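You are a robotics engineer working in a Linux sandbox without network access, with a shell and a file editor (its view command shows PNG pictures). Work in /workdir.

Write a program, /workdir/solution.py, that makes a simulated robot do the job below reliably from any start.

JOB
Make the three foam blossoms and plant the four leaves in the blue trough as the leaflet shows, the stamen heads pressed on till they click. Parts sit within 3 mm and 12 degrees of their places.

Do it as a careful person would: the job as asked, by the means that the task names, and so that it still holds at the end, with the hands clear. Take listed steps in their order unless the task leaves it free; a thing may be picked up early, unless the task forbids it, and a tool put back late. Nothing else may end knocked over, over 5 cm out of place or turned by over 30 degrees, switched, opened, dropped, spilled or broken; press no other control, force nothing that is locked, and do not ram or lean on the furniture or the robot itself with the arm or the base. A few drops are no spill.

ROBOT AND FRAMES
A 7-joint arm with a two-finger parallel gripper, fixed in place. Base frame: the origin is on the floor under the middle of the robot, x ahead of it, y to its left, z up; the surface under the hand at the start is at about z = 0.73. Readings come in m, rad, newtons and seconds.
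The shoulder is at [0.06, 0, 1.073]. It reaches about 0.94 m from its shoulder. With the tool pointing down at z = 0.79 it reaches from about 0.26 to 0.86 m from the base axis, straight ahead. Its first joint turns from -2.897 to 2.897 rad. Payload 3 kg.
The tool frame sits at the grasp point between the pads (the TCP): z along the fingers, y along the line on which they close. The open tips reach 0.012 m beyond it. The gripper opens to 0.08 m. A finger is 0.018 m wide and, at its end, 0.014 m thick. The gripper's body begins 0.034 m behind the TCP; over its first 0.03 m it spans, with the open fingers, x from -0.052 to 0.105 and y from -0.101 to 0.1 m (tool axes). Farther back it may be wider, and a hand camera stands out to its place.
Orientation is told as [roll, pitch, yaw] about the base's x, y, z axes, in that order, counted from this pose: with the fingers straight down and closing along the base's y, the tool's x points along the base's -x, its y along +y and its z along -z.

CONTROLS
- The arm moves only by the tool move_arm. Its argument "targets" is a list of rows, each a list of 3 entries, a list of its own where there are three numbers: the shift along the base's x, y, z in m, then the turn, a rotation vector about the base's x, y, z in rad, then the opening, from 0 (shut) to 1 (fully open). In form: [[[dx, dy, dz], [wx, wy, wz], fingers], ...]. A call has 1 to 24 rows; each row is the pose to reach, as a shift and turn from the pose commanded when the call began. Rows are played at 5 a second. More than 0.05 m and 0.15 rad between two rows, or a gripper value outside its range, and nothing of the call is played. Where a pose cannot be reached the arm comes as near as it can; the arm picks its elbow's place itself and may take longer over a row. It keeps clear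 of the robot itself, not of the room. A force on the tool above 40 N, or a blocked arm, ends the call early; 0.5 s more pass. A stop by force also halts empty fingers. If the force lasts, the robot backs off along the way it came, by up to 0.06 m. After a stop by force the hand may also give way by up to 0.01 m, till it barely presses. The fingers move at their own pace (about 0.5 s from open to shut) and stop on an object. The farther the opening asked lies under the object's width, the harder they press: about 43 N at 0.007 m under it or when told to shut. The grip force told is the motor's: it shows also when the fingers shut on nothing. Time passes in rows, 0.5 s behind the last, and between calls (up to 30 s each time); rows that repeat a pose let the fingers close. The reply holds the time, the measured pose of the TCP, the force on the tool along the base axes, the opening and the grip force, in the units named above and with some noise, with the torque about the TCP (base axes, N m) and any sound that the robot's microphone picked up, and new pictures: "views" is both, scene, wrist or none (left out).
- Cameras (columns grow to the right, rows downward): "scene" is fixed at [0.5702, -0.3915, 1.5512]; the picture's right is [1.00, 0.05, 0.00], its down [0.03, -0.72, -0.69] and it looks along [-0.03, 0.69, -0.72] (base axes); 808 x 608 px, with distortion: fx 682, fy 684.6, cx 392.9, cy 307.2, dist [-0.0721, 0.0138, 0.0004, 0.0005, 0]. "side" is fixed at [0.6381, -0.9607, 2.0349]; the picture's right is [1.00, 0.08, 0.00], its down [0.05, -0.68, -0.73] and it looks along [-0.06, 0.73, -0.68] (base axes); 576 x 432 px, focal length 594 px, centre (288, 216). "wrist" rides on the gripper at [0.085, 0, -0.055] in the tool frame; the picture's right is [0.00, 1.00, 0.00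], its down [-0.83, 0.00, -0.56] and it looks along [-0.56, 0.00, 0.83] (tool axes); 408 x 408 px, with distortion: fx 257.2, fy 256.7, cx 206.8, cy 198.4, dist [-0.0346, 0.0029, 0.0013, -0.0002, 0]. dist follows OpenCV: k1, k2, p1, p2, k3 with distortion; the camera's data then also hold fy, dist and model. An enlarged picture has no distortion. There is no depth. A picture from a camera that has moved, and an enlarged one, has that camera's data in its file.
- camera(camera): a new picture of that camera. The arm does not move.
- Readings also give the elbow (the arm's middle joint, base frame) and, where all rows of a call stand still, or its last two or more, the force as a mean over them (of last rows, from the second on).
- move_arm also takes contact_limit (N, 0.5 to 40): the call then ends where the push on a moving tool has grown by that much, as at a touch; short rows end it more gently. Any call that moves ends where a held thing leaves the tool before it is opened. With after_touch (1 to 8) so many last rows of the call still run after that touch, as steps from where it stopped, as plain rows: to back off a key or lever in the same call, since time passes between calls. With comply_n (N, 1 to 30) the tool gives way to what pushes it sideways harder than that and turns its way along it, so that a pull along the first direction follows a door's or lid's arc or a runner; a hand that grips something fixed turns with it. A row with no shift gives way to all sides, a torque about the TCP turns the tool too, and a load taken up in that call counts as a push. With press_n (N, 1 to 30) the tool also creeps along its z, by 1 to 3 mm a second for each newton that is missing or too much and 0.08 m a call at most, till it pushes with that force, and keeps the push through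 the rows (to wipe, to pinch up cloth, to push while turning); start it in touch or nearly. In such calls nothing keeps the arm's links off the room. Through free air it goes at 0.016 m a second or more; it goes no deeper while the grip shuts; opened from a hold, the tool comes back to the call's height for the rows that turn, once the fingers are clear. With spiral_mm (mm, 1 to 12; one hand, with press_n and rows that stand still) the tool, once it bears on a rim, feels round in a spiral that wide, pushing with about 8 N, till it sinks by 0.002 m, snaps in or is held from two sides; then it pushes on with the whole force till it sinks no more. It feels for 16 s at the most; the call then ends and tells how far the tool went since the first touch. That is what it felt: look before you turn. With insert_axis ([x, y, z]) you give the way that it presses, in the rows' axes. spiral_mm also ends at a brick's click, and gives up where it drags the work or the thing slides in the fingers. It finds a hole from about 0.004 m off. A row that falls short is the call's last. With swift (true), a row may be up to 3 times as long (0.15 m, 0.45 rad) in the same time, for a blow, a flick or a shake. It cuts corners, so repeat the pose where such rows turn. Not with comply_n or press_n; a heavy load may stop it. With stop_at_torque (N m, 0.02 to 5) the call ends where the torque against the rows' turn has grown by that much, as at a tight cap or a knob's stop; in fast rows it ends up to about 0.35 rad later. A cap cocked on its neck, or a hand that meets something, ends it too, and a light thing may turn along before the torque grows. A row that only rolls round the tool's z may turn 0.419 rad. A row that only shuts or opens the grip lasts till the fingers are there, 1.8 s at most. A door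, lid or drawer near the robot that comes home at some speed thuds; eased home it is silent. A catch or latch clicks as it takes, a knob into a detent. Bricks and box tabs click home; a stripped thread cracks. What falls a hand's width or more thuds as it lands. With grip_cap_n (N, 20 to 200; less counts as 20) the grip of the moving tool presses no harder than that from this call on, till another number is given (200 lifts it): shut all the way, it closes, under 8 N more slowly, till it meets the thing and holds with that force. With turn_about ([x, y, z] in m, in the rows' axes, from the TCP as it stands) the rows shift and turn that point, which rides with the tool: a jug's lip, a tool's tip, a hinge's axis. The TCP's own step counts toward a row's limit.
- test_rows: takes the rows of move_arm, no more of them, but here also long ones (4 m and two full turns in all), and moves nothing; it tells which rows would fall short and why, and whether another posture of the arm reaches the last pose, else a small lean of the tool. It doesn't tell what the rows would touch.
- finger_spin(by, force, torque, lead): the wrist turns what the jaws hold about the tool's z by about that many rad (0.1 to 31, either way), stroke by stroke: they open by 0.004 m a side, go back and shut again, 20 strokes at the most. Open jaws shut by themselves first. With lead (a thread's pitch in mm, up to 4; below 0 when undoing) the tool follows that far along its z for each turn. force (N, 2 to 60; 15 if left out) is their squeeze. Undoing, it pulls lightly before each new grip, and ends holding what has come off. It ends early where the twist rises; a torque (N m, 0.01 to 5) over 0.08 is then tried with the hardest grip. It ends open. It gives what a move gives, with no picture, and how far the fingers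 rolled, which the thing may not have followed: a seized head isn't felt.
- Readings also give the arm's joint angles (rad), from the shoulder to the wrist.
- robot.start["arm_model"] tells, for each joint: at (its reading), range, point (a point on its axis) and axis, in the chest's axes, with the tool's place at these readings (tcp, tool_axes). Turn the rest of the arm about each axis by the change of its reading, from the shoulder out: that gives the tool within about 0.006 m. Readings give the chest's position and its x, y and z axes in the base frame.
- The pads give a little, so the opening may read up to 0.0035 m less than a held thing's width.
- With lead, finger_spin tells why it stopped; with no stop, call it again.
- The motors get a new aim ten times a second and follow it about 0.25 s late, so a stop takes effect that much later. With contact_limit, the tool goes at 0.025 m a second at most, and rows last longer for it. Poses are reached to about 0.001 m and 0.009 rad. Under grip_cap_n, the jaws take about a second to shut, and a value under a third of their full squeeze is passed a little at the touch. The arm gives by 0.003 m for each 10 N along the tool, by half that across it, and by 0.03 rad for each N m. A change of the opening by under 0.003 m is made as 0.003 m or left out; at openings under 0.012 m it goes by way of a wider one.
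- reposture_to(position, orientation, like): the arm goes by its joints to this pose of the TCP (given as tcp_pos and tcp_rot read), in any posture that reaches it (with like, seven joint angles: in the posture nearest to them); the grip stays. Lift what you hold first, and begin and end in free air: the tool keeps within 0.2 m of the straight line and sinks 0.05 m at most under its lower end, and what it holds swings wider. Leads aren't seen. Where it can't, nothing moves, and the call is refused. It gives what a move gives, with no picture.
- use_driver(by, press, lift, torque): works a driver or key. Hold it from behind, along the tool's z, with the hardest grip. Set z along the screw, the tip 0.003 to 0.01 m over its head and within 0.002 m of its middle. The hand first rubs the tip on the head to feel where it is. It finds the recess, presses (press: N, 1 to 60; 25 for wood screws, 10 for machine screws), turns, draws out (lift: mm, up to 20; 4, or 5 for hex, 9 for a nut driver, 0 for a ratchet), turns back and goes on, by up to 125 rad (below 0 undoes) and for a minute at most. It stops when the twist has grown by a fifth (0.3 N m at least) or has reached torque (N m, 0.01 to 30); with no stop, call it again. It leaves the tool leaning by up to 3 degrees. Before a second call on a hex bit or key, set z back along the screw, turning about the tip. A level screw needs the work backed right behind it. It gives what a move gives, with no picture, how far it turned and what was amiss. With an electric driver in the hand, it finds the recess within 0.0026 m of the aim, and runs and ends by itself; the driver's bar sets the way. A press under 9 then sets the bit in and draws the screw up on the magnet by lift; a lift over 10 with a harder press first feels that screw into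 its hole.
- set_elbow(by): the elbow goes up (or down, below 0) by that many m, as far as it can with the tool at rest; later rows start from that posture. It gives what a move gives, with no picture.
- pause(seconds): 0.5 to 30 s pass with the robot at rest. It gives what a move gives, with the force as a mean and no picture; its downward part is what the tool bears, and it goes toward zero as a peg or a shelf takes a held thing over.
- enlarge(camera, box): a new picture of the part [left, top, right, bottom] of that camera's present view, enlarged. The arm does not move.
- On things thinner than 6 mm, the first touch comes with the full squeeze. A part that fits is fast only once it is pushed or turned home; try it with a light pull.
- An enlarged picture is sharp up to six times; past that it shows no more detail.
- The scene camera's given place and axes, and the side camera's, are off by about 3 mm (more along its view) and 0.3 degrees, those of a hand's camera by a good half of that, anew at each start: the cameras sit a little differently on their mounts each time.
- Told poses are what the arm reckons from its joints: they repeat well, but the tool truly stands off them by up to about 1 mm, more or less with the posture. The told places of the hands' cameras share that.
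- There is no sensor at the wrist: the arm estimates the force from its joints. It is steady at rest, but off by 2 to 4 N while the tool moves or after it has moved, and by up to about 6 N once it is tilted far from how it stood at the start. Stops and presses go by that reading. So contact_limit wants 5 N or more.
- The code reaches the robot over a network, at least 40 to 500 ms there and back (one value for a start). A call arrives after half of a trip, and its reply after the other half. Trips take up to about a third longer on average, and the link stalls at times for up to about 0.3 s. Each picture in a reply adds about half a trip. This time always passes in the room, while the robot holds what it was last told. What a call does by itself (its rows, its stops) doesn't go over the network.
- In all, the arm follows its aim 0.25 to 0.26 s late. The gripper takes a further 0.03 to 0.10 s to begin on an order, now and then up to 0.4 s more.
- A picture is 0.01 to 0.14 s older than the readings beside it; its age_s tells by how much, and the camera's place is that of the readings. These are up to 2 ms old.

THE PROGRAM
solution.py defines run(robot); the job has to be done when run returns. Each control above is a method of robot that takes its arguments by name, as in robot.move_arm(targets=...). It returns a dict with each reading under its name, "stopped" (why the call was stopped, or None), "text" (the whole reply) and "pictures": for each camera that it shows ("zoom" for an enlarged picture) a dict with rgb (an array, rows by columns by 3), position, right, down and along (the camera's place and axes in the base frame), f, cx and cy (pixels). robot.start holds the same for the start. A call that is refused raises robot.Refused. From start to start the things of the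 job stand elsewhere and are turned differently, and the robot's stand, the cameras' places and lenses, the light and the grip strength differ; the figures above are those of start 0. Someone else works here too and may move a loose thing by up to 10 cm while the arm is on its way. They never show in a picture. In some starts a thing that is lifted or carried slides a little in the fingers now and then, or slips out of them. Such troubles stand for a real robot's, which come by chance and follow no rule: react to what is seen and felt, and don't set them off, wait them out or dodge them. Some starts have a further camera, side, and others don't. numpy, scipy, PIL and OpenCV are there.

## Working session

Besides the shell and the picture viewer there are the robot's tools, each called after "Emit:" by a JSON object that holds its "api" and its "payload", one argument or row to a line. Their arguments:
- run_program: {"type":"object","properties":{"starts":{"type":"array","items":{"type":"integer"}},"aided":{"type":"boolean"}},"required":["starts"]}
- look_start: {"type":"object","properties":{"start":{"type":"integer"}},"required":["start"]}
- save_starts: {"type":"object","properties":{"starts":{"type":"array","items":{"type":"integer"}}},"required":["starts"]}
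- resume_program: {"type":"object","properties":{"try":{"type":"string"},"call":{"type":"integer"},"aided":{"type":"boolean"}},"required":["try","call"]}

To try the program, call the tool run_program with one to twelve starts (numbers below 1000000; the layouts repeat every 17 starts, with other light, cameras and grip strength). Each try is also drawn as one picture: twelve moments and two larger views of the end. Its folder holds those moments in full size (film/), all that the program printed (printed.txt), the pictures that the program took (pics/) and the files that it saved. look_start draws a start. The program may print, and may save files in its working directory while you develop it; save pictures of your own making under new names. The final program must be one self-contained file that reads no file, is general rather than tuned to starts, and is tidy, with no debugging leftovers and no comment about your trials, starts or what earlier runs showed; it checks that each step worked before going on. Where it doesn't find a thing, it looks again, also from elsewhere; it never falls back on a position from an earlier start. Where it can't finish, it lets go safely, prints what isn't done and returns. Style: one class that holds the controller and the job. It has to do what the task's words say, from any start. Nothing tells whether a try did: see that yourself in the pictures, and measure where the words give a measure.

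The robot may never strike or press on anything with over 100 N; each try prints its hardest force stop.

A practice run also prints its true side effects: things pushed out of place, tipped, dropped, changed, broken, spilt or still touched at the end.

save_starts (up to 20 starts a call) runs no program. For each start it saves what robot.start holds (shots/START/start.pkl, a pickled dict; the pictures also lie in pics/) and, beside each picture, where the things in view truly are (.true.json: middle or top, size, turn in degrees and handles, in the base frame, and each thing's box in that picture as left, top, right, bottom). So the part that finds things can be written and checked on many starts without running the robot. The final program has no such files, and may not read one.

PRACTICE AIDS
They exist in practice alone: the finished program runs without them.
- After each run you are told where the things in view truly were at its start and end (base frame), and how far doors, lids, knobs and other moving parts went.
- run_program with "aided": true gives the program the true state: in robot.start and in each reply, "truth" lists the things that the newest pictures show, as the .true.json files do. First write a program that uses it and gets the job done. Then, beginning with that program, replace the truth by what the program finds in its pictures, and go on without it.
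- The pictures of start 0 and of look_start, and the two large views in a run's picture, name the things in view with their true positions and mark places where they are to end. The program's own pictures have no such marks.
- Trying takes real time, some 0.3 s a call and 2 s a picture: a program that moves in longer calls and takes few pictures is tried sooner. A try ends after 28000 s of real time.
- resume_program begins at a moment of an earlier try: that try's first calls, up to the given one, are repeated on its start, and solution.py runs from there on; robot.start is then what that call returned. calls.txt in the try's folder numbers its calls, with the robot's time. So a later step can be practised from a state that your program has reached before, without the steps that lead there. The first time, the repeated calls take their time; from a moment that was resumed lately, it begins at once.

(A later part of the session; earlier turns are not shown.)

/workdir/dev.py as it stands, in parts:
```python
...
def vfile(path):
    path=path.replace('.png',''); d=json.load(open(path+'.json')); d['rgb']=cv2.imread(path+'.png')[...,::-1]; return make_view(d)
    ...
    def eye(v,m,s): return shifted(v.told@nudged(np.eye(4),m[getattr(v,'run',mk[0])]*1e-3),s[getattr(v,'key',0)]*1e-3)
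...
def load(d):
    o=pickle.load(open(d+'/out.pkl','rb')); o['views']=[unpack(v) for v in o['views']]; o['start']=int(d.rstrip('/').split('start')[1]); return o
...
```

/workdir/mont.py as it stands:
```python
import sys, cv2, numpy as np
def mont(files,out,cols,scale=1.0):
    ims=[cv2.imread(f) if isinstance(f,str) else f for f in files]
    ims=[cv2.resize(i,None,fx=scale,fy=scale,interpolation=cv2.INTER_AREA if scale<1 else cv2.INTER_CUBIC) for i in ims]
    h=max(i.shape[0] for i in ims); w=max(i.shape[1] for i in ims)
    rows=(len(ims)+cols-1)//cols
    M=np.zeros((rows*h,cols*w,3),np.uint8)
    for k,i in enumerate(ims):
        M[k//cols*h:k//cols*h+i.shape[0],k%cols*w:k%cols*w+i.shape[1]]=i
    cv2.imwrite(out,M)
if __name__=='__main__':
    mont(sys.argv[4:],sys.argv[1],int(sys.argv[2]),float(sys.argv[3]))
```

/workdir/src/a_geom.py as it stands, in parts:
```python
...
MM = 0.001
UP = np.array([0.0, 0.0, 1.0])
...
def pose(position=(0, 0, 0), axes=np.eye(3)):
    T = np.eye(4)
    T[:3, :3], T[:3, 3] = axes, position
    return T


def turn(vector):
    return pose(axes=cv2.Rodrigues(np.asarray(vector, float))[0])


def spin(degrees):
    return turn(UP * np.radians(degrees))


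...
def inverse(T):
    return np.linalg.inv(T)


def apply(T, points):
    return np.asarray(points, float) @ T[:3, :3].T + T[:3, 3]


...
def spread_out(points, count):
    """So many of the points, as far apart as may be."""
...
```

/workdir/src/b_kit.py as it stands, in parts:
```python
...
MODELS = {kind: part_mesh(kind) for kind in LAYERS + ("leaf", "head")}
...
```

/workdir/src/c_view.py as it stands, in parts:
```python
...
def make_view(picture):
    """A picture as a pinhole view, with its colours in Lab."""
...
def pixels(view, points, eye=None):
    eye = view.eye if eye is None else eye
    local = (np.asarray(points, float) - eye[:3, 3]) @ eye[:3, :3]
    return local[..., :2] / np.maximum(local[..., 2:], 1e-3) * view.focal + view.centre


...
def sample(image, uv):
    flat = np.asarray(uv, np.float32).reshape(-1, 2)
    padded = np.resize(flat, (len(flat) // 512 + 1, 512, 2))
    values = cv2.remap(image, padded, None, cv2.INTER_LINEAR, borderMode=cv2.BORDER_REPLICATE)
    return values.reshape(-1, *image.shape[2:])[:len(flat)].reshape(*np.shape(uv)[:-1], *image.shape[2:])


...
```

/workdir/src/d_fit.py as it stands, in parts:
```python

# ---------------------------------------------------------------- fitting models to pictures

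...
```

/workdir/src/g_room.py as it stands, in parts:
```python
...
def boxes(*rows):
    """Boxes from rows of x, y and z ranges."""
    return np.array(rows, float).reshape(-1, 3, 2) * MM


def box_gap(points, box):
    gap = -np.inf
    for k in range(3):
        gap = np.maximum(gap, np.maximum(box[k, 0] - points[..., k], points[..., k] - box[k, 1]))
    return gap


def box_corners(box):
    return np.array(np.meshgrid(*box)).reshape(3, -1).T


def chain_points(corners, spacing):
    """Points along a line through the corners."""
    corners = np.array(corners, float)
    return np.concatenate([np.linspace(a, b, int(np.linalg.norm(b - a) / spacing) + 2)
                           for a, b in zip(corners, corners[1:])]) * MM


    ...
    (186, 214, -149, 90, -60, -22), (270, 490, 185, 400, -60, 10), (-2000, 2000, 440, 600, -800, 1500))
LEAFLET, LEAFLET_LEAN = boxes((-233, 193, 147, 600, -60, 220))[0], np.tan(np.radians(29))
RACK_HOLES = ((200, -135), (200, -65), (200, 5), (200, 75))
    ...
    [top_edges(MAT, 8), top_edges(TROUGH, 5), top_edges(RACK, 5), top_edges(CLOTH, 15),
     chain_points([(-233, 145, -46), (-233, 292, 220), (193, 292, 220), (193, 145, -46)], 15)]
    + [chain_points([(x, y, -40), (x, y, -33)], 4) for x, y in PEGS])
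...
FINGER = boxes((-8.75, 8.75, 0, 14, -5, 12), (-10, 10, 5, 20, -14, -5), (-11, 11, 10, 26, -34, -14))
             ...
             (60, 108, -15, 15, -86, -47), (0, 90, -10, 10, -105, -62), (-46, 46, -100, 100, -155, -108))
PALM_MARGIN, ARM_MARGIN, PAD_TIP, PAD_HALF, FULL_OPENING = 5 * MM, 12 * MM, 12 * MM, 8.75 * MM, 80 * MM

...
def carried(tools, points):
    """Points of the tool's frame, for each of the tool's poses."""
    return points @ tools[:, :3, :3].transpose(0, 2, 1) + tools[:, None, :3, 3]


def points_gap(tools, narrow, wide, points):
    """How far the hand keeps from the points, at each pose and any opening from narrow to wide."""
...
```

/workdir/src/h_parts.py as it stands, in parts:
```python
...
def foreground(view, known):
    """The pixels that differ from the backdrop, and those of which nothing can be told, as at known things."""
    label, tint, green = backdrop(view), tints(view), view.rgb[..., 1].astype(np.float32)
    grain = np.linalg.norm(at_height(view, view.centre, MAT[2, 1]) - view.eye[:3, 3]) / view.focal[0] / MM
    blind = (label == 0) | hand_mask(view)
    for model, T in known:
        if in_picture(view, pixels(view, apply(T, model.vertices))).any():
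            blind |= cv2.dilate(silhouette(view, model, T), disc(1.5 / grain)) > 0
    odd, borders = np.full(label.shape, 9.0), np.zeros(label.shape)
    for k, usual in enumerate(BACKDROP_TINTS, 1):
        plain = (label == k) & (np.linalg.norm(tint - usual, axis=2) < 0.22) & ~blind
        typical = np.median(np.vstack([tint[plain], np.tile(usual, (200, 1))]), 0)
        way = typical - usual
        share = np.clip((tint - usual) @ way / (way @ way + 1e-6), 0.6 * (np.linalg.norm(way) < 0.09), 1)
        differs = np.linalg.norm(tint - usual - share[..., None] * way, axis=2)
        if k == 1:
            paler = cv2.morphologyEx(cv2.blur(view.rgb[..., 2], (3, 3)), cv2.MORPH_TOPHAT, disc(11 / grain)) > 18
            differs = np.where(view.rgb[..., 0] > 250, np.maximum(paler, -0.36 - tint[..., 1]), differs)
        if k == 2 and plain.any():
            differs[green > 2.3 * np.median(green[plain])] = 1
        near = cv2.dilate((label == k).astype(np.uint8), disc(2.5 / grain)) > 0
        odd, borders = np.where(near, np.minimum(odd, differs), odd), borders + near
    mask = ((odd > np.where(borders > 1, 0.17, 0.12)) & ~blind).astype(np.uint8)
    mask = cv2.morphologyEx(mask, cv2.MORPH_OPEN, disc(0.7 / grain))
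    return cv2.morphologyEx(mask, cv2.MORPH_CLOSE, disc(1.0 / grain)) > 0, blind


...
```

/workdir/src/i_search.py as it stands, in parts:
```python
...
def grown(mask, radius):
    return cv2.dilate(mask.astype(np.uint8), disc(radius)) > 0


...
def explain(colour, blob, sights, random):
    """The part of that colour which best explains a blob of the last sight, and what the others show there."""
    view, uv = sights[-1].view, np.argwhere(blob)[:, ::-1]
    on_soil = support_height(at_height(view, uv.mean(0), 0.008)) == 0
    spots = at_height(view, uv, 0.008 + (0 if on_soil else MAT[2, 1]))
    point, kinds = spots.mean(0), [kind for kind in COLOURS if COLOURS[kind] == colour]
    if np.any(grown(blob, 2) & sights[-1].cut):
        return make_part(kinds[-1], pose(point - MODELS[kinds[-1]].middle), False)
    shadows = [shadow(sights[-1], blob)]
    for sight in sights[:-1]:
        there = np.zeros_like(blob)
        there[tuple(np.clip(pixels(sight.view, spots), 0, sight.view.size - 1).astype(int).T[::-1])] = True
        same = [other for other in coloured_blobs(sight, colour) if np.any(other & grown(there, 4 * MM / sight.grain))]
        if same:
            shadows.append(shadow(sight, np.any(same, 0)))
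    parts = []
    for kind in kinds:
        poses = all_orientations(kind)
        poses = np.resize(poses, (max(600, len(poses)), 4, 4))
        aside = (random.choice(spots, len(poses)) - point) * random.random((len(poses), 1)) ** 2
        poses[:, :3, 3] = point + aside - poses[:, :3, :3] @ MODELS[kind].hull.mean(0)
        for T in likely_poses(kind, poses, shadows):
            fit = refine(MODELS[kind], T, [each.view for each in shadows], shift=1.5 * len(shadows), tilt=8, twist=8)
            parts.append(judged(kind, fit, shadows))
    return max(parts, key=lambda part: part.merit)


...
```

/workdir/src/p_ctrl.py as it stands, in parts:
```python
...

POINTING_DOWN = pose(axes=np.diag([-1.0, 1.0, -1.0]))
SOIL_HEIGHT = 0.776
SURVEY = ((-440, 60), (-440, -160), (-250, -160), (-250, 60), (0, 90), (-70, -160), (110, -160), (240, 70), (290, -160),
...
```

View /workdir/v/a.png

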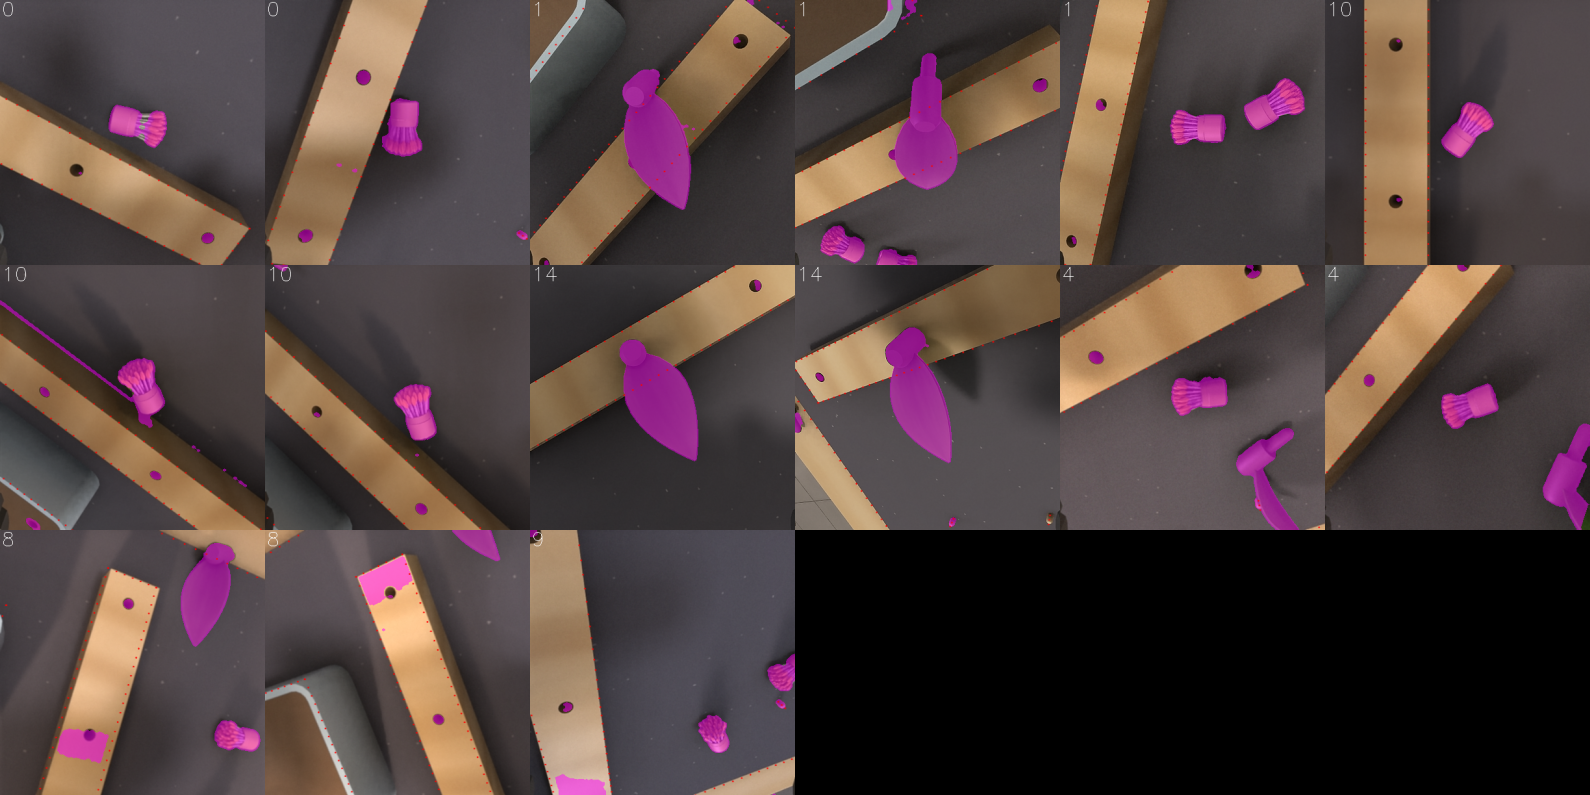

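```bash
cd /workdir && python - <<'E'
s=open('src/h_parts.py').read()
s=s.replace("np.maximum(paler, -0.36 - tint[..., 1])","np.maximum(paler & (tint[..., 1] > -0.2), -0.36 - tint[..., 1])")
open('src/h_parts.py','w').write(s)
s=open('src/i_search.py').read()
s=s.replace('''    if np.any(grown(blob, 2) & sights[-1].cut):
''','''    if np.any(grown(blob, 2) & sights[-1].cut) and np.abs(uv - view.centre).max(1).min() > view.size[0] / 6:
''')
open('src/i_search.py','w').write(s)
E
cat > chk5.py <<'E'
from dev import *
W={load(d)['start']:load(d)['world'] for d in glob.glob('runs/01[789]_*')}
ims=[]
for s in range(17):
    v=make_view(pickle.load(open(f'shots/{s}/start.pkl','rb'))['pictures']['scene'])
    T=W[s]@pose([0,.147,-.046])@turn([np.radians(61),0,0])
    x,y=np.meshgrid(np.arange(-280,260,1.5),np.arange(330,-20,-1.5)); im=sample(v.rgb,pixels(v,apply(T,np.dstack([x,y,0*x])*MM)))[...,::-1].copy()
    for X in (-233,193): im[:,int((X+280)/1.5)]=(0,0,255)
    im[int(330/1.5)]=(0,0,255); cv2.putText(im,str(s),(2,24),0,1,(255,255,255)); ims.append(im)
mont(ims,'v/a.png',5,.9)
E
python chk5.py; ls runs/00[2-5]*/ runs/002_start0/pics | head -40
```

```text
runs/002_start0/:
calls.txt
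film
film.png
pics
printed.txt
solution.py

runs/002_start0/pics:
000_scene.json
000_scene.png
000_side.json
000_side.png
000_wrist.json
000_wrist.png
001_zoom.json
001_zoom.png
002_zoom.json
002_zoom.png
003_zoom.json
003_zoom.png
004_zoom.json
004_zoom.png
005_zoom.json
005_zoom.png
006_zoom.json
006_zoom.png
007_zoom.json
007_zoom.png
008_zoom.json
008_zoom.png
009_zoom.json
009_zoom.png
010_zoom.json
010_zoom.png
011_zoom.json
011_zoom.png

runs/003_start0/:
calls.txt
```

View /workdir/v/a.png

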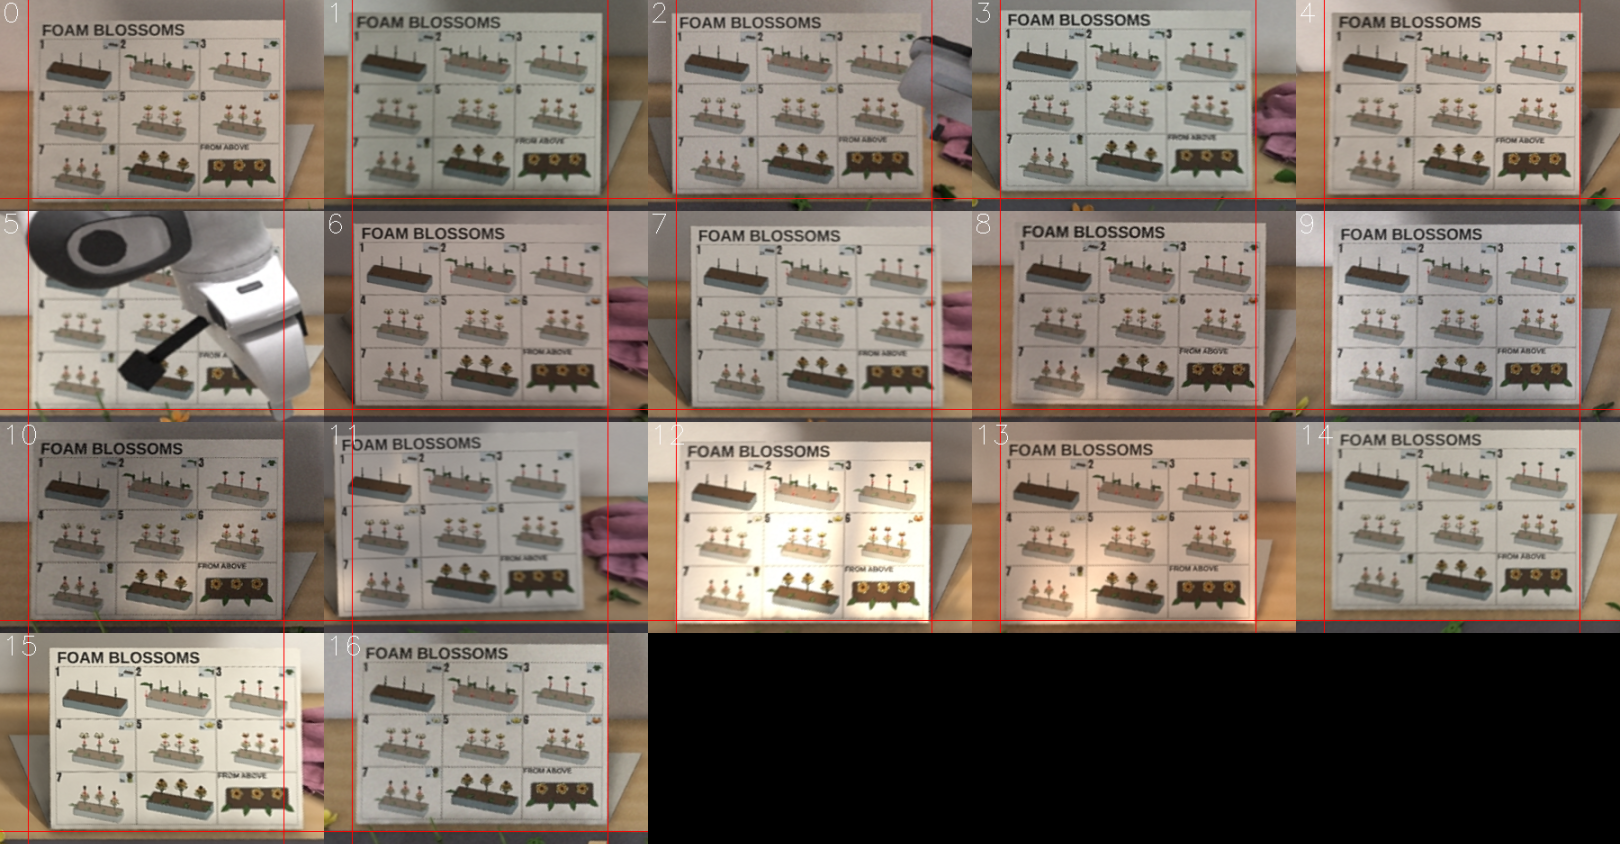

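```bash
cd /workdir && python - <<'E'
s=open('src/g_room.py').read()
s=s.replace("boxes((-233, 193, 147, 600, -60, 220))","boxes((-268, 226, 141, 600, -60, 220))")
s=s.replace("chain_points([(-233, 145, -46), (-233, 292, 220), (193, 292, 220), (193, 145, -46)], 15)","chain_points([(-268, 141, -46), (-268, 288, 220), (226, 288, 220), (226, 141, -46)], 15)")
open('src/g_room.py','w').write(s)
E
python mont.py v/a.png 8 0.35 runs/002_start0/pics/*zoom.png runs/003_start0/pics/*zoom.png; ls runs/003_start0/pics/*zoom.png | wc -l
```

```text
16
```

View /workdir/v/a.png

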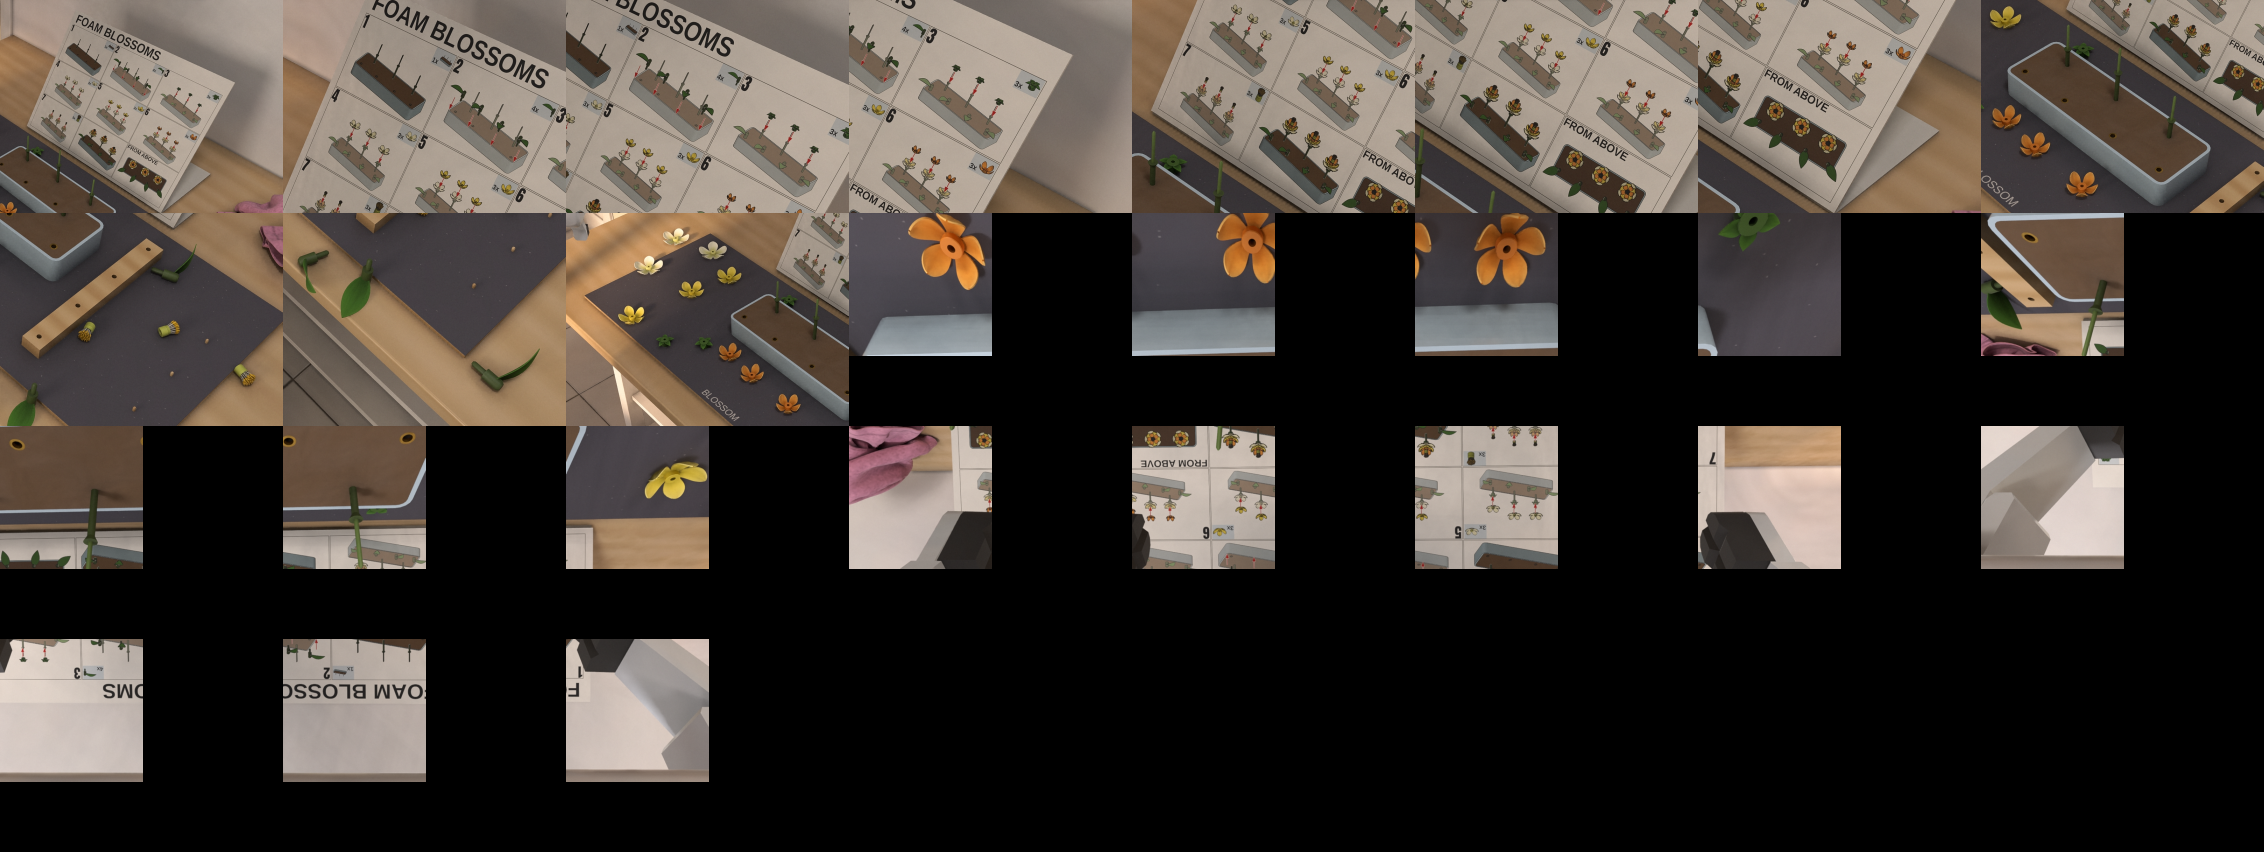

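```bash
cd /workdir && cat > chk5.py <<'E'
from dev import *
W=load('runs/019_start0')['world']
v=vfile('runs/002_start0/pics/007_zoom.png')
T=W@pose([0,.147,-.046])@turn([np.radians(61),0,0])
x,y=np.meshgrid(np.arange(45,200,.1),np.arange(90,5,-.1)); im=sample(v.rgb,pixels(v,apply(T,np.dstack([x,y,0*x])*MM)))[...,::-1].copy() if 0 else cv2.remap(v.rgb[...,::-1].copy(),pixels(v,apply(T,np.dstack([x,y,0*x])*MM)).astype(np.float32),None,cv2.INTER_CUBIC)
cv2.imwrite('v/a.png',np.clip(im*1.6,0,255).astype(np.uint8))
E
python chk5.py
```

```text
(no output)
```

View /workdir/v/a.png

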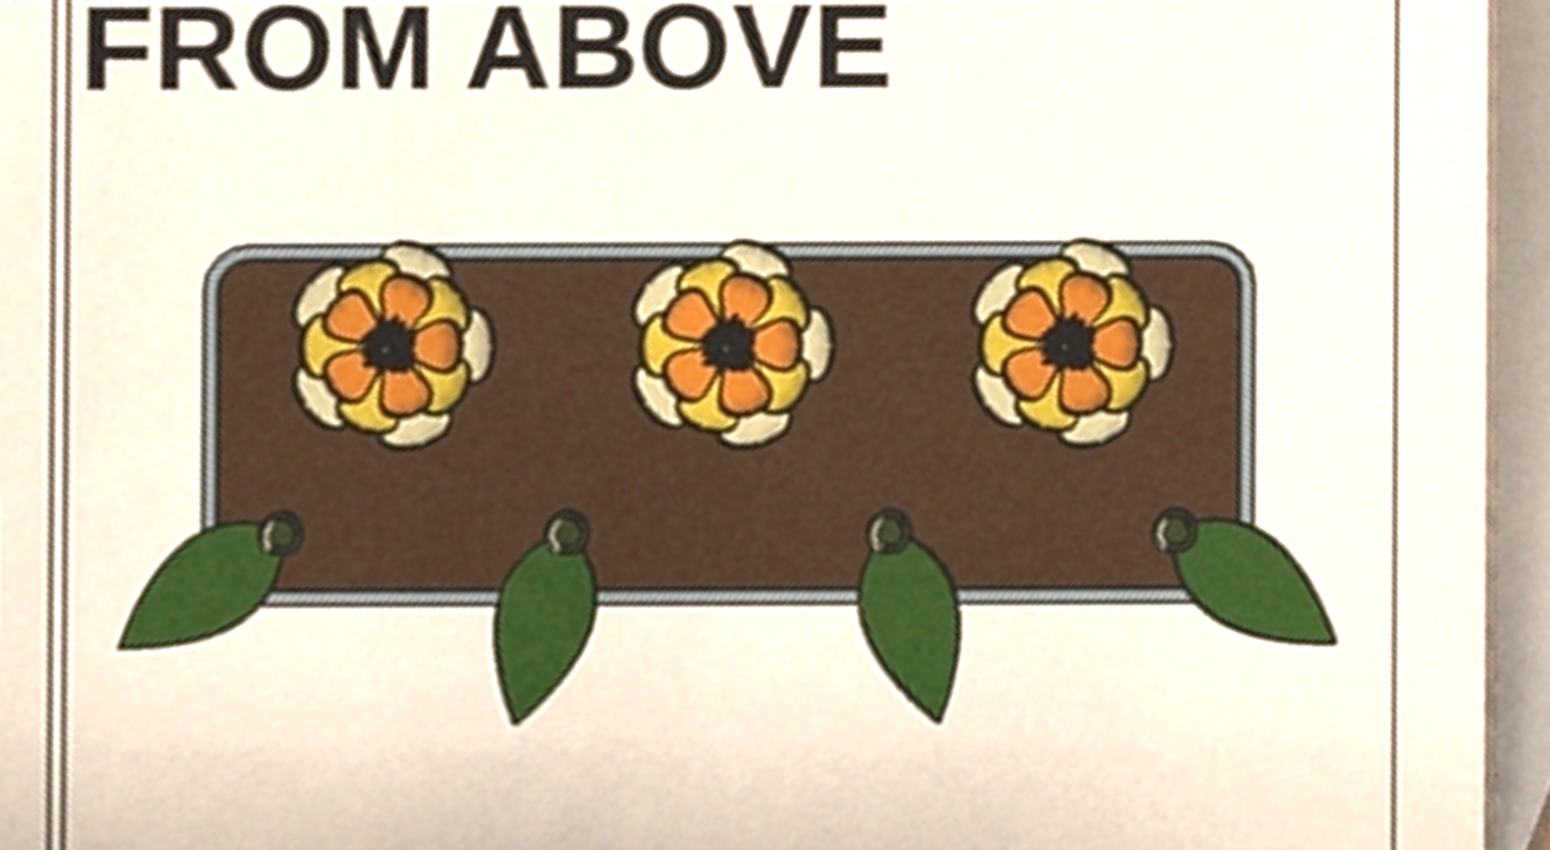

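```bash
cd /workdir && cat > src/j_grasp.py <<'E'


# ---------------------------------------------------------------- ways to hold the parts (mm and degrees)

PAD = box_corners(FINGER[0])[:, ::2]


def pinches(sides, leans, pasts, lows):
    """Tool poses in a part's frame that close across its axis, each with the camera on either hand: coming from a
    side, leaning so far off the axis, the pads reaching so far past the axis and so low along it."""
    side, lean, past, low = [a.ravel() for a in np.meshgrid(sides, leans, pasts, lows)]
    tools, rounds = np.tile(np.eye(4), (2, len(side), 1, 1))
    tools[:, :3, :3] = Rotation.from_rotvec(np.outer(np.radians(lean), [0, 1, 0])).as_matrix() @ POINTING_DOWN[:3, :3]
    tools[:, :3:2, 3] = np.column_stack([-past, low]) * MM - (tools[:, :3:2, :3:2] @ PAD.T).min(2)
    rounds[:, :3, :3] = Rotation.from_rotvec(np.outer(np.radians(side), UP)).as_matrix()
    return np.concatenate([rounds @ tools, rounds @ tools @ spin(180)])


def grasp_set(tools, cost, width, grip, spread):
    """Grasps of a place that wide, with the opening that holds it and the one with which the hand comes and goes."""
    return [Record(tools=tools, cost=cost + np.zeros(len(tools)), width=width * MM, grip=grip * MM, spread=spread * MM)]


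def shank_grasps(span, width, grip, spread, lows, cost=0.0):
    """Grasps of a round shank between two heights; the more of it lies on the pads, the better."""
    tools = pinches(range(0, 360, 10), range(0, 181, 11), (3.4, 5.1, 8), lows)
    axis = carried(inverse(tools), np.outer(np.arange(*span, 0.5) * MM, UP))
    axis[..., 1] = 7 * MM
    covered = np.clip(-box_gap(axis, FINGER[0]) / (2.5 * MM), 0, 1).sum(1) / 2
    return grasp_set(tools[covered > 2.5], cost + 4 / covered[covered > 2.5], width, grip, spread)


def rim_grasps(side, low, width, grip, aside=0.0):
    """Grasps of a layer by its rim: upright, and, for one that lies on its face, from its back."""
    grasps = []
    for lean, height in [(lean, low - lean / 12) for lean in (0, 9, 18, 27)] + [(180, -5), (168, -7), (156, -8)]:
        past = (PAD_HALF * abs(np.cos(np.radians(lean))) + 0.006 * np.sin(np.radians(lean))) / MM
        tools = np.concatenate([pinches(np.arange(5) * 72 + side + half, lean, past + sign * aside, height + up)
                                for half, sign in ((0, -1), (180, 1)) for up in (0, 1.5)])
        for roll in (0, -9, 9):
            cost = (min(lean, 180 - lean) / 22) ** 2 + abs(roll) / 8 + 0.1 * (tools[:, 2, 3] - tools[:, 2, 3].min()) / MM
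            grasps += grasp_set(tools @ pose(UP * 0.005) @ turn([np.radians(roll), 0, 0]) @ pose(UP * -0.005), cost,
                                width, grip, width + 10)
    return grasps


def joined(grasps):
    return Record(**{name: np.concatenate([np.resize(getattr(each, name), (len(each.tools), *shape)) for each in grasps])
                     for name, shape in dict(tools=(4, 4), cost=(), width=(), grip=(), spread=()).items()})


def chosen(grasps, index):
    return Record(**{name: values[index] for name, values in vars(grasps).items()})


GRASPS = dict(
    calyx=joined(rim_grasps(0, 3.2, 33, 26.5, 1)), large=joined(rim_grasps(90, 4, 59, 47)),
    medium=joined(rim_grasps(90, 6, 49, 39)), small=joined(rim_grasps(90, 7, 40, 31)),
    leaf=joined(shank_grasps((0, 17), 12, 8.8, 21, (-8, -6.6, -5, -3, 1, 3, 6))),
    head=joined(shank_grasps((11, 23), 15, 13, 24, (0, 3, 6, 9, 11))))
# What the fingers have to keep off while they close.
OUTRIGGERS = dict(leaf=spread_out(MODELS["leaf"].points[MODELS["leaf"].points[:, 0] > 7 * MM], 150))


def own_gap(kind, grasps):
    """How far the hand keeps from the part's blade as it comes and as it closes."""
    points = OUTRIGGERS.get(kind, [])
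    return np.min([points_gap(grasps.tools, grasps.width, grasps.spread, points)]
                  + [points_gap(grasps.tools @ pose(UP * -back), grasps.spread, grasps.spread, points)
                     for back in (0.012, 0.024)], 0)
E
python - <<'E'
from dev import *
for k,g in GRASPS.items(): print(k,len(g.tools))
g=GRASPS['leaf']; t=time.time(); og=own_gap('leaf',g); print(time.time()-t,(og>0).sum())
for side in (70,-70,110,-110,90):
  for lean in (66,77,88):
    for low in (-8,-6.6,-5):
        T=pinches(side,lean,5.1,low); G=Record(tools=T,width=np.full(2,.012),spread=np.full(2,.021)); print(side,lean,low,own_gap('leaf',G)[0].round(4)/MM,end=' | ')
    print()
for past in (3.4,5.1,8):
  for low in (1,3,6):
    T=pinches(180,0,past,low); print(past,low,own_gap('leaf',Record(tools=T,width=np.full(2,.012),spread=np.full(2,.021)))/MM,T[0,:3,3]/MM)
print(GRASPS['calyx'].tools[0],GRASPS['calyx'].tools[20], GRASPS['large'].tools[0])
E
```

```text
Traceback (most recent call last):
  File "<stdin>", line 1, in <module>
  File "/workdir/dev.py", line 3, in <module>
    for _f in sorted(glob.glob('/workdir/src/[a-y]_*.py')): exec(compile(open(_f).read(),_f,'exec'))
                                                            ~~~~^^^^^^^^^^^^^^^^^^^^^^^^^^^^^^^^^^^^
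  File "/workdir/src/j_grasp.py", line 57, in <module>
    calyx=joined(rim_grasps(0, 3.2, 33, 26.5, 1)), large=joined(rim_grasps(90, 4, 59, 47)),
                 ~~~~~~~~~~^^^^^^^^^^^^^^^^^^^^^
  File "/workdir/src/j_grasp.py", line 38, in rim_grasps
    tools = np.concatenate([pinches(np.arange(5) * 72 + side + half, lean, past + sign * aside, height + up)
                            ~~~~~~~^^^^^^^^^^^^^^^^^^^^^^^^^^^^^^^^^^^^^^^^^^^^^^^^^^^^^^^^^^^^^^^^^^^^^^^^^
  File "/workdir/src/j_grasp.py", line 13, in pinches
    tools[:, :3, :3] = Rotation.from_rotvec(np.outer(np.radians(lean), [0, 1, 0])).as_matrix() @ POINTING_DOWN[:3, :3]
                                                                                                 ^^^^^^^^^^^^^
NameError: name 'POINTING_DOWN' is not defined
```

```bash
cd /workdir && python - <<'E'
s=open('src/p_ctrl.py').read()
s=s.replace("POINTING_DOWN = pose(axes=np.diag([-1.0, 1.0, -1.0]))\n","")
open('src/p_ctrl.py','w').write(s)
s=open('src/g_room.py').read()
s=s.replace("PALM_MARGIN, ARM_MARGIN,","POINTING_DOWN = pose(axes=np.diag([-1.0, 1.0, -1.0]))\nPALM_MARGIN, ARM_MARGIN,")
open('src/g_room.py','w').write(s)
E
python - <<'E'
from dev import *
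for k,g in GRASPS.items(): print(k,len(g.tools))
g=GRASPS['leaf']; t=time.time(); og=own_gap('leaf',g); print(time.time()-t,(og>0).sum())
for side in (70,110,90):
  for lean in (66,77,88):
    for low in (-8,-6.6,-5):
        T=pinches(side,lean,5.1,low); G=Record(tools=T,width=np.full(2,.012),spread=np.full(2,.021)); print(side,lean,low,own_gap('leaf',G)[0].round(4)/MM,end=' | ')
    print()
for past in (3.4,5.1,8):
  for low in (1,3,6):
    T=pinches(180,0,past,low); print(past,low,own_gap('leaf',Record(tools=T,width=np.full(2,.012),spread=np.full(2,.021)))/MM,T[0,:3,3]/MM)
print(GRASPS['calyx'].tools[0],GRASPS['calyx'].tools[20], GRASPS['large'].tools[0])
E
```

```text
calyx 840
large 840
medium 840
small 840
leaf 24696
head 17424
1.9513733386993408 6858
70 66 -8 0.3 | 70 66 -6.6 -0.5 | 70 66 -5 -1.4 | 
70 77 -8 2.0999999999999996 | 70 77 -6.6 0.8 | 70 77 -5 -0.6 | 
70 88 -8 4.0 | 70 88 -6.6 2.5999999999999996 | 70 88 -5 1.0 | 
110 66 -8 1.7999999999999998 | 110 66 -6.6 0.5 | 110 66 -5 -1.0 | 
110 77 -8 3.0999999999999996 | 110 77 -6.6 1.7 | 110 77 -5 0.2 | 
110 88 -8 4.199999999999999 | 110 88 -6.6 2.8 | 110 88 -5 1.2 | 
90 66 -8 0.5 | 90 66 -6.6 -0.7 | 90 66 -5 -1.5 | 
90 77 -8 2.4 | 90 77 -6.6 1.1 | 90 77 -5 -0.5 | 
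90 88 -8 3.7 | 90 88 -6.6 2.7 | 90 88 -5 1.1 | 
3.4 1 [2.9378 2.9378] [-5.35  0.   13.  ]
3.4 3 [3.9388 3.9388] [-5.35  0.   15.  ]
3.4 6 [3.9388 3.9388] [-5.35  0.   18.  ]
5.1 1 [1.9697 1.9697] [-3.65  0.   13.  ]
5.1 3 [2.2388 2.2388] [-3.65  0.   15.  ]
5.1 6 [2.2388 2.2388] [-3.65  0.   18.  ]
8 1 [-0.6612 -0.6612] [-0.75  0.   13.  ]
8 3 [-0.6612 -0.6612] [-0.75  0.   15.  ]
8 6 [-0.6612 -0.6612] [-0.75  0.   18.  ]
[[-1.      0.      0.      0.001 ]
 [ 0.      1.      0.      0.    ]
 [ 0.      0.     -1.      0.0152]
 [ 0.      0.      0.      1.    ]] [[ 1.     -0.      0.      0.001 ]
 [-0.     -1.      0.     -0.    ]
 [ 0.      0.     -1.      0.0152]
 [ 0.      0.      0.      1.    ]] [[-0.    -1.     0.     0.   ]
 [-1.     0.     0.     0.   ]
 [ 0.     0.    -1.     0.016]
 [ 0.     0.     0.     1.   ]]
```

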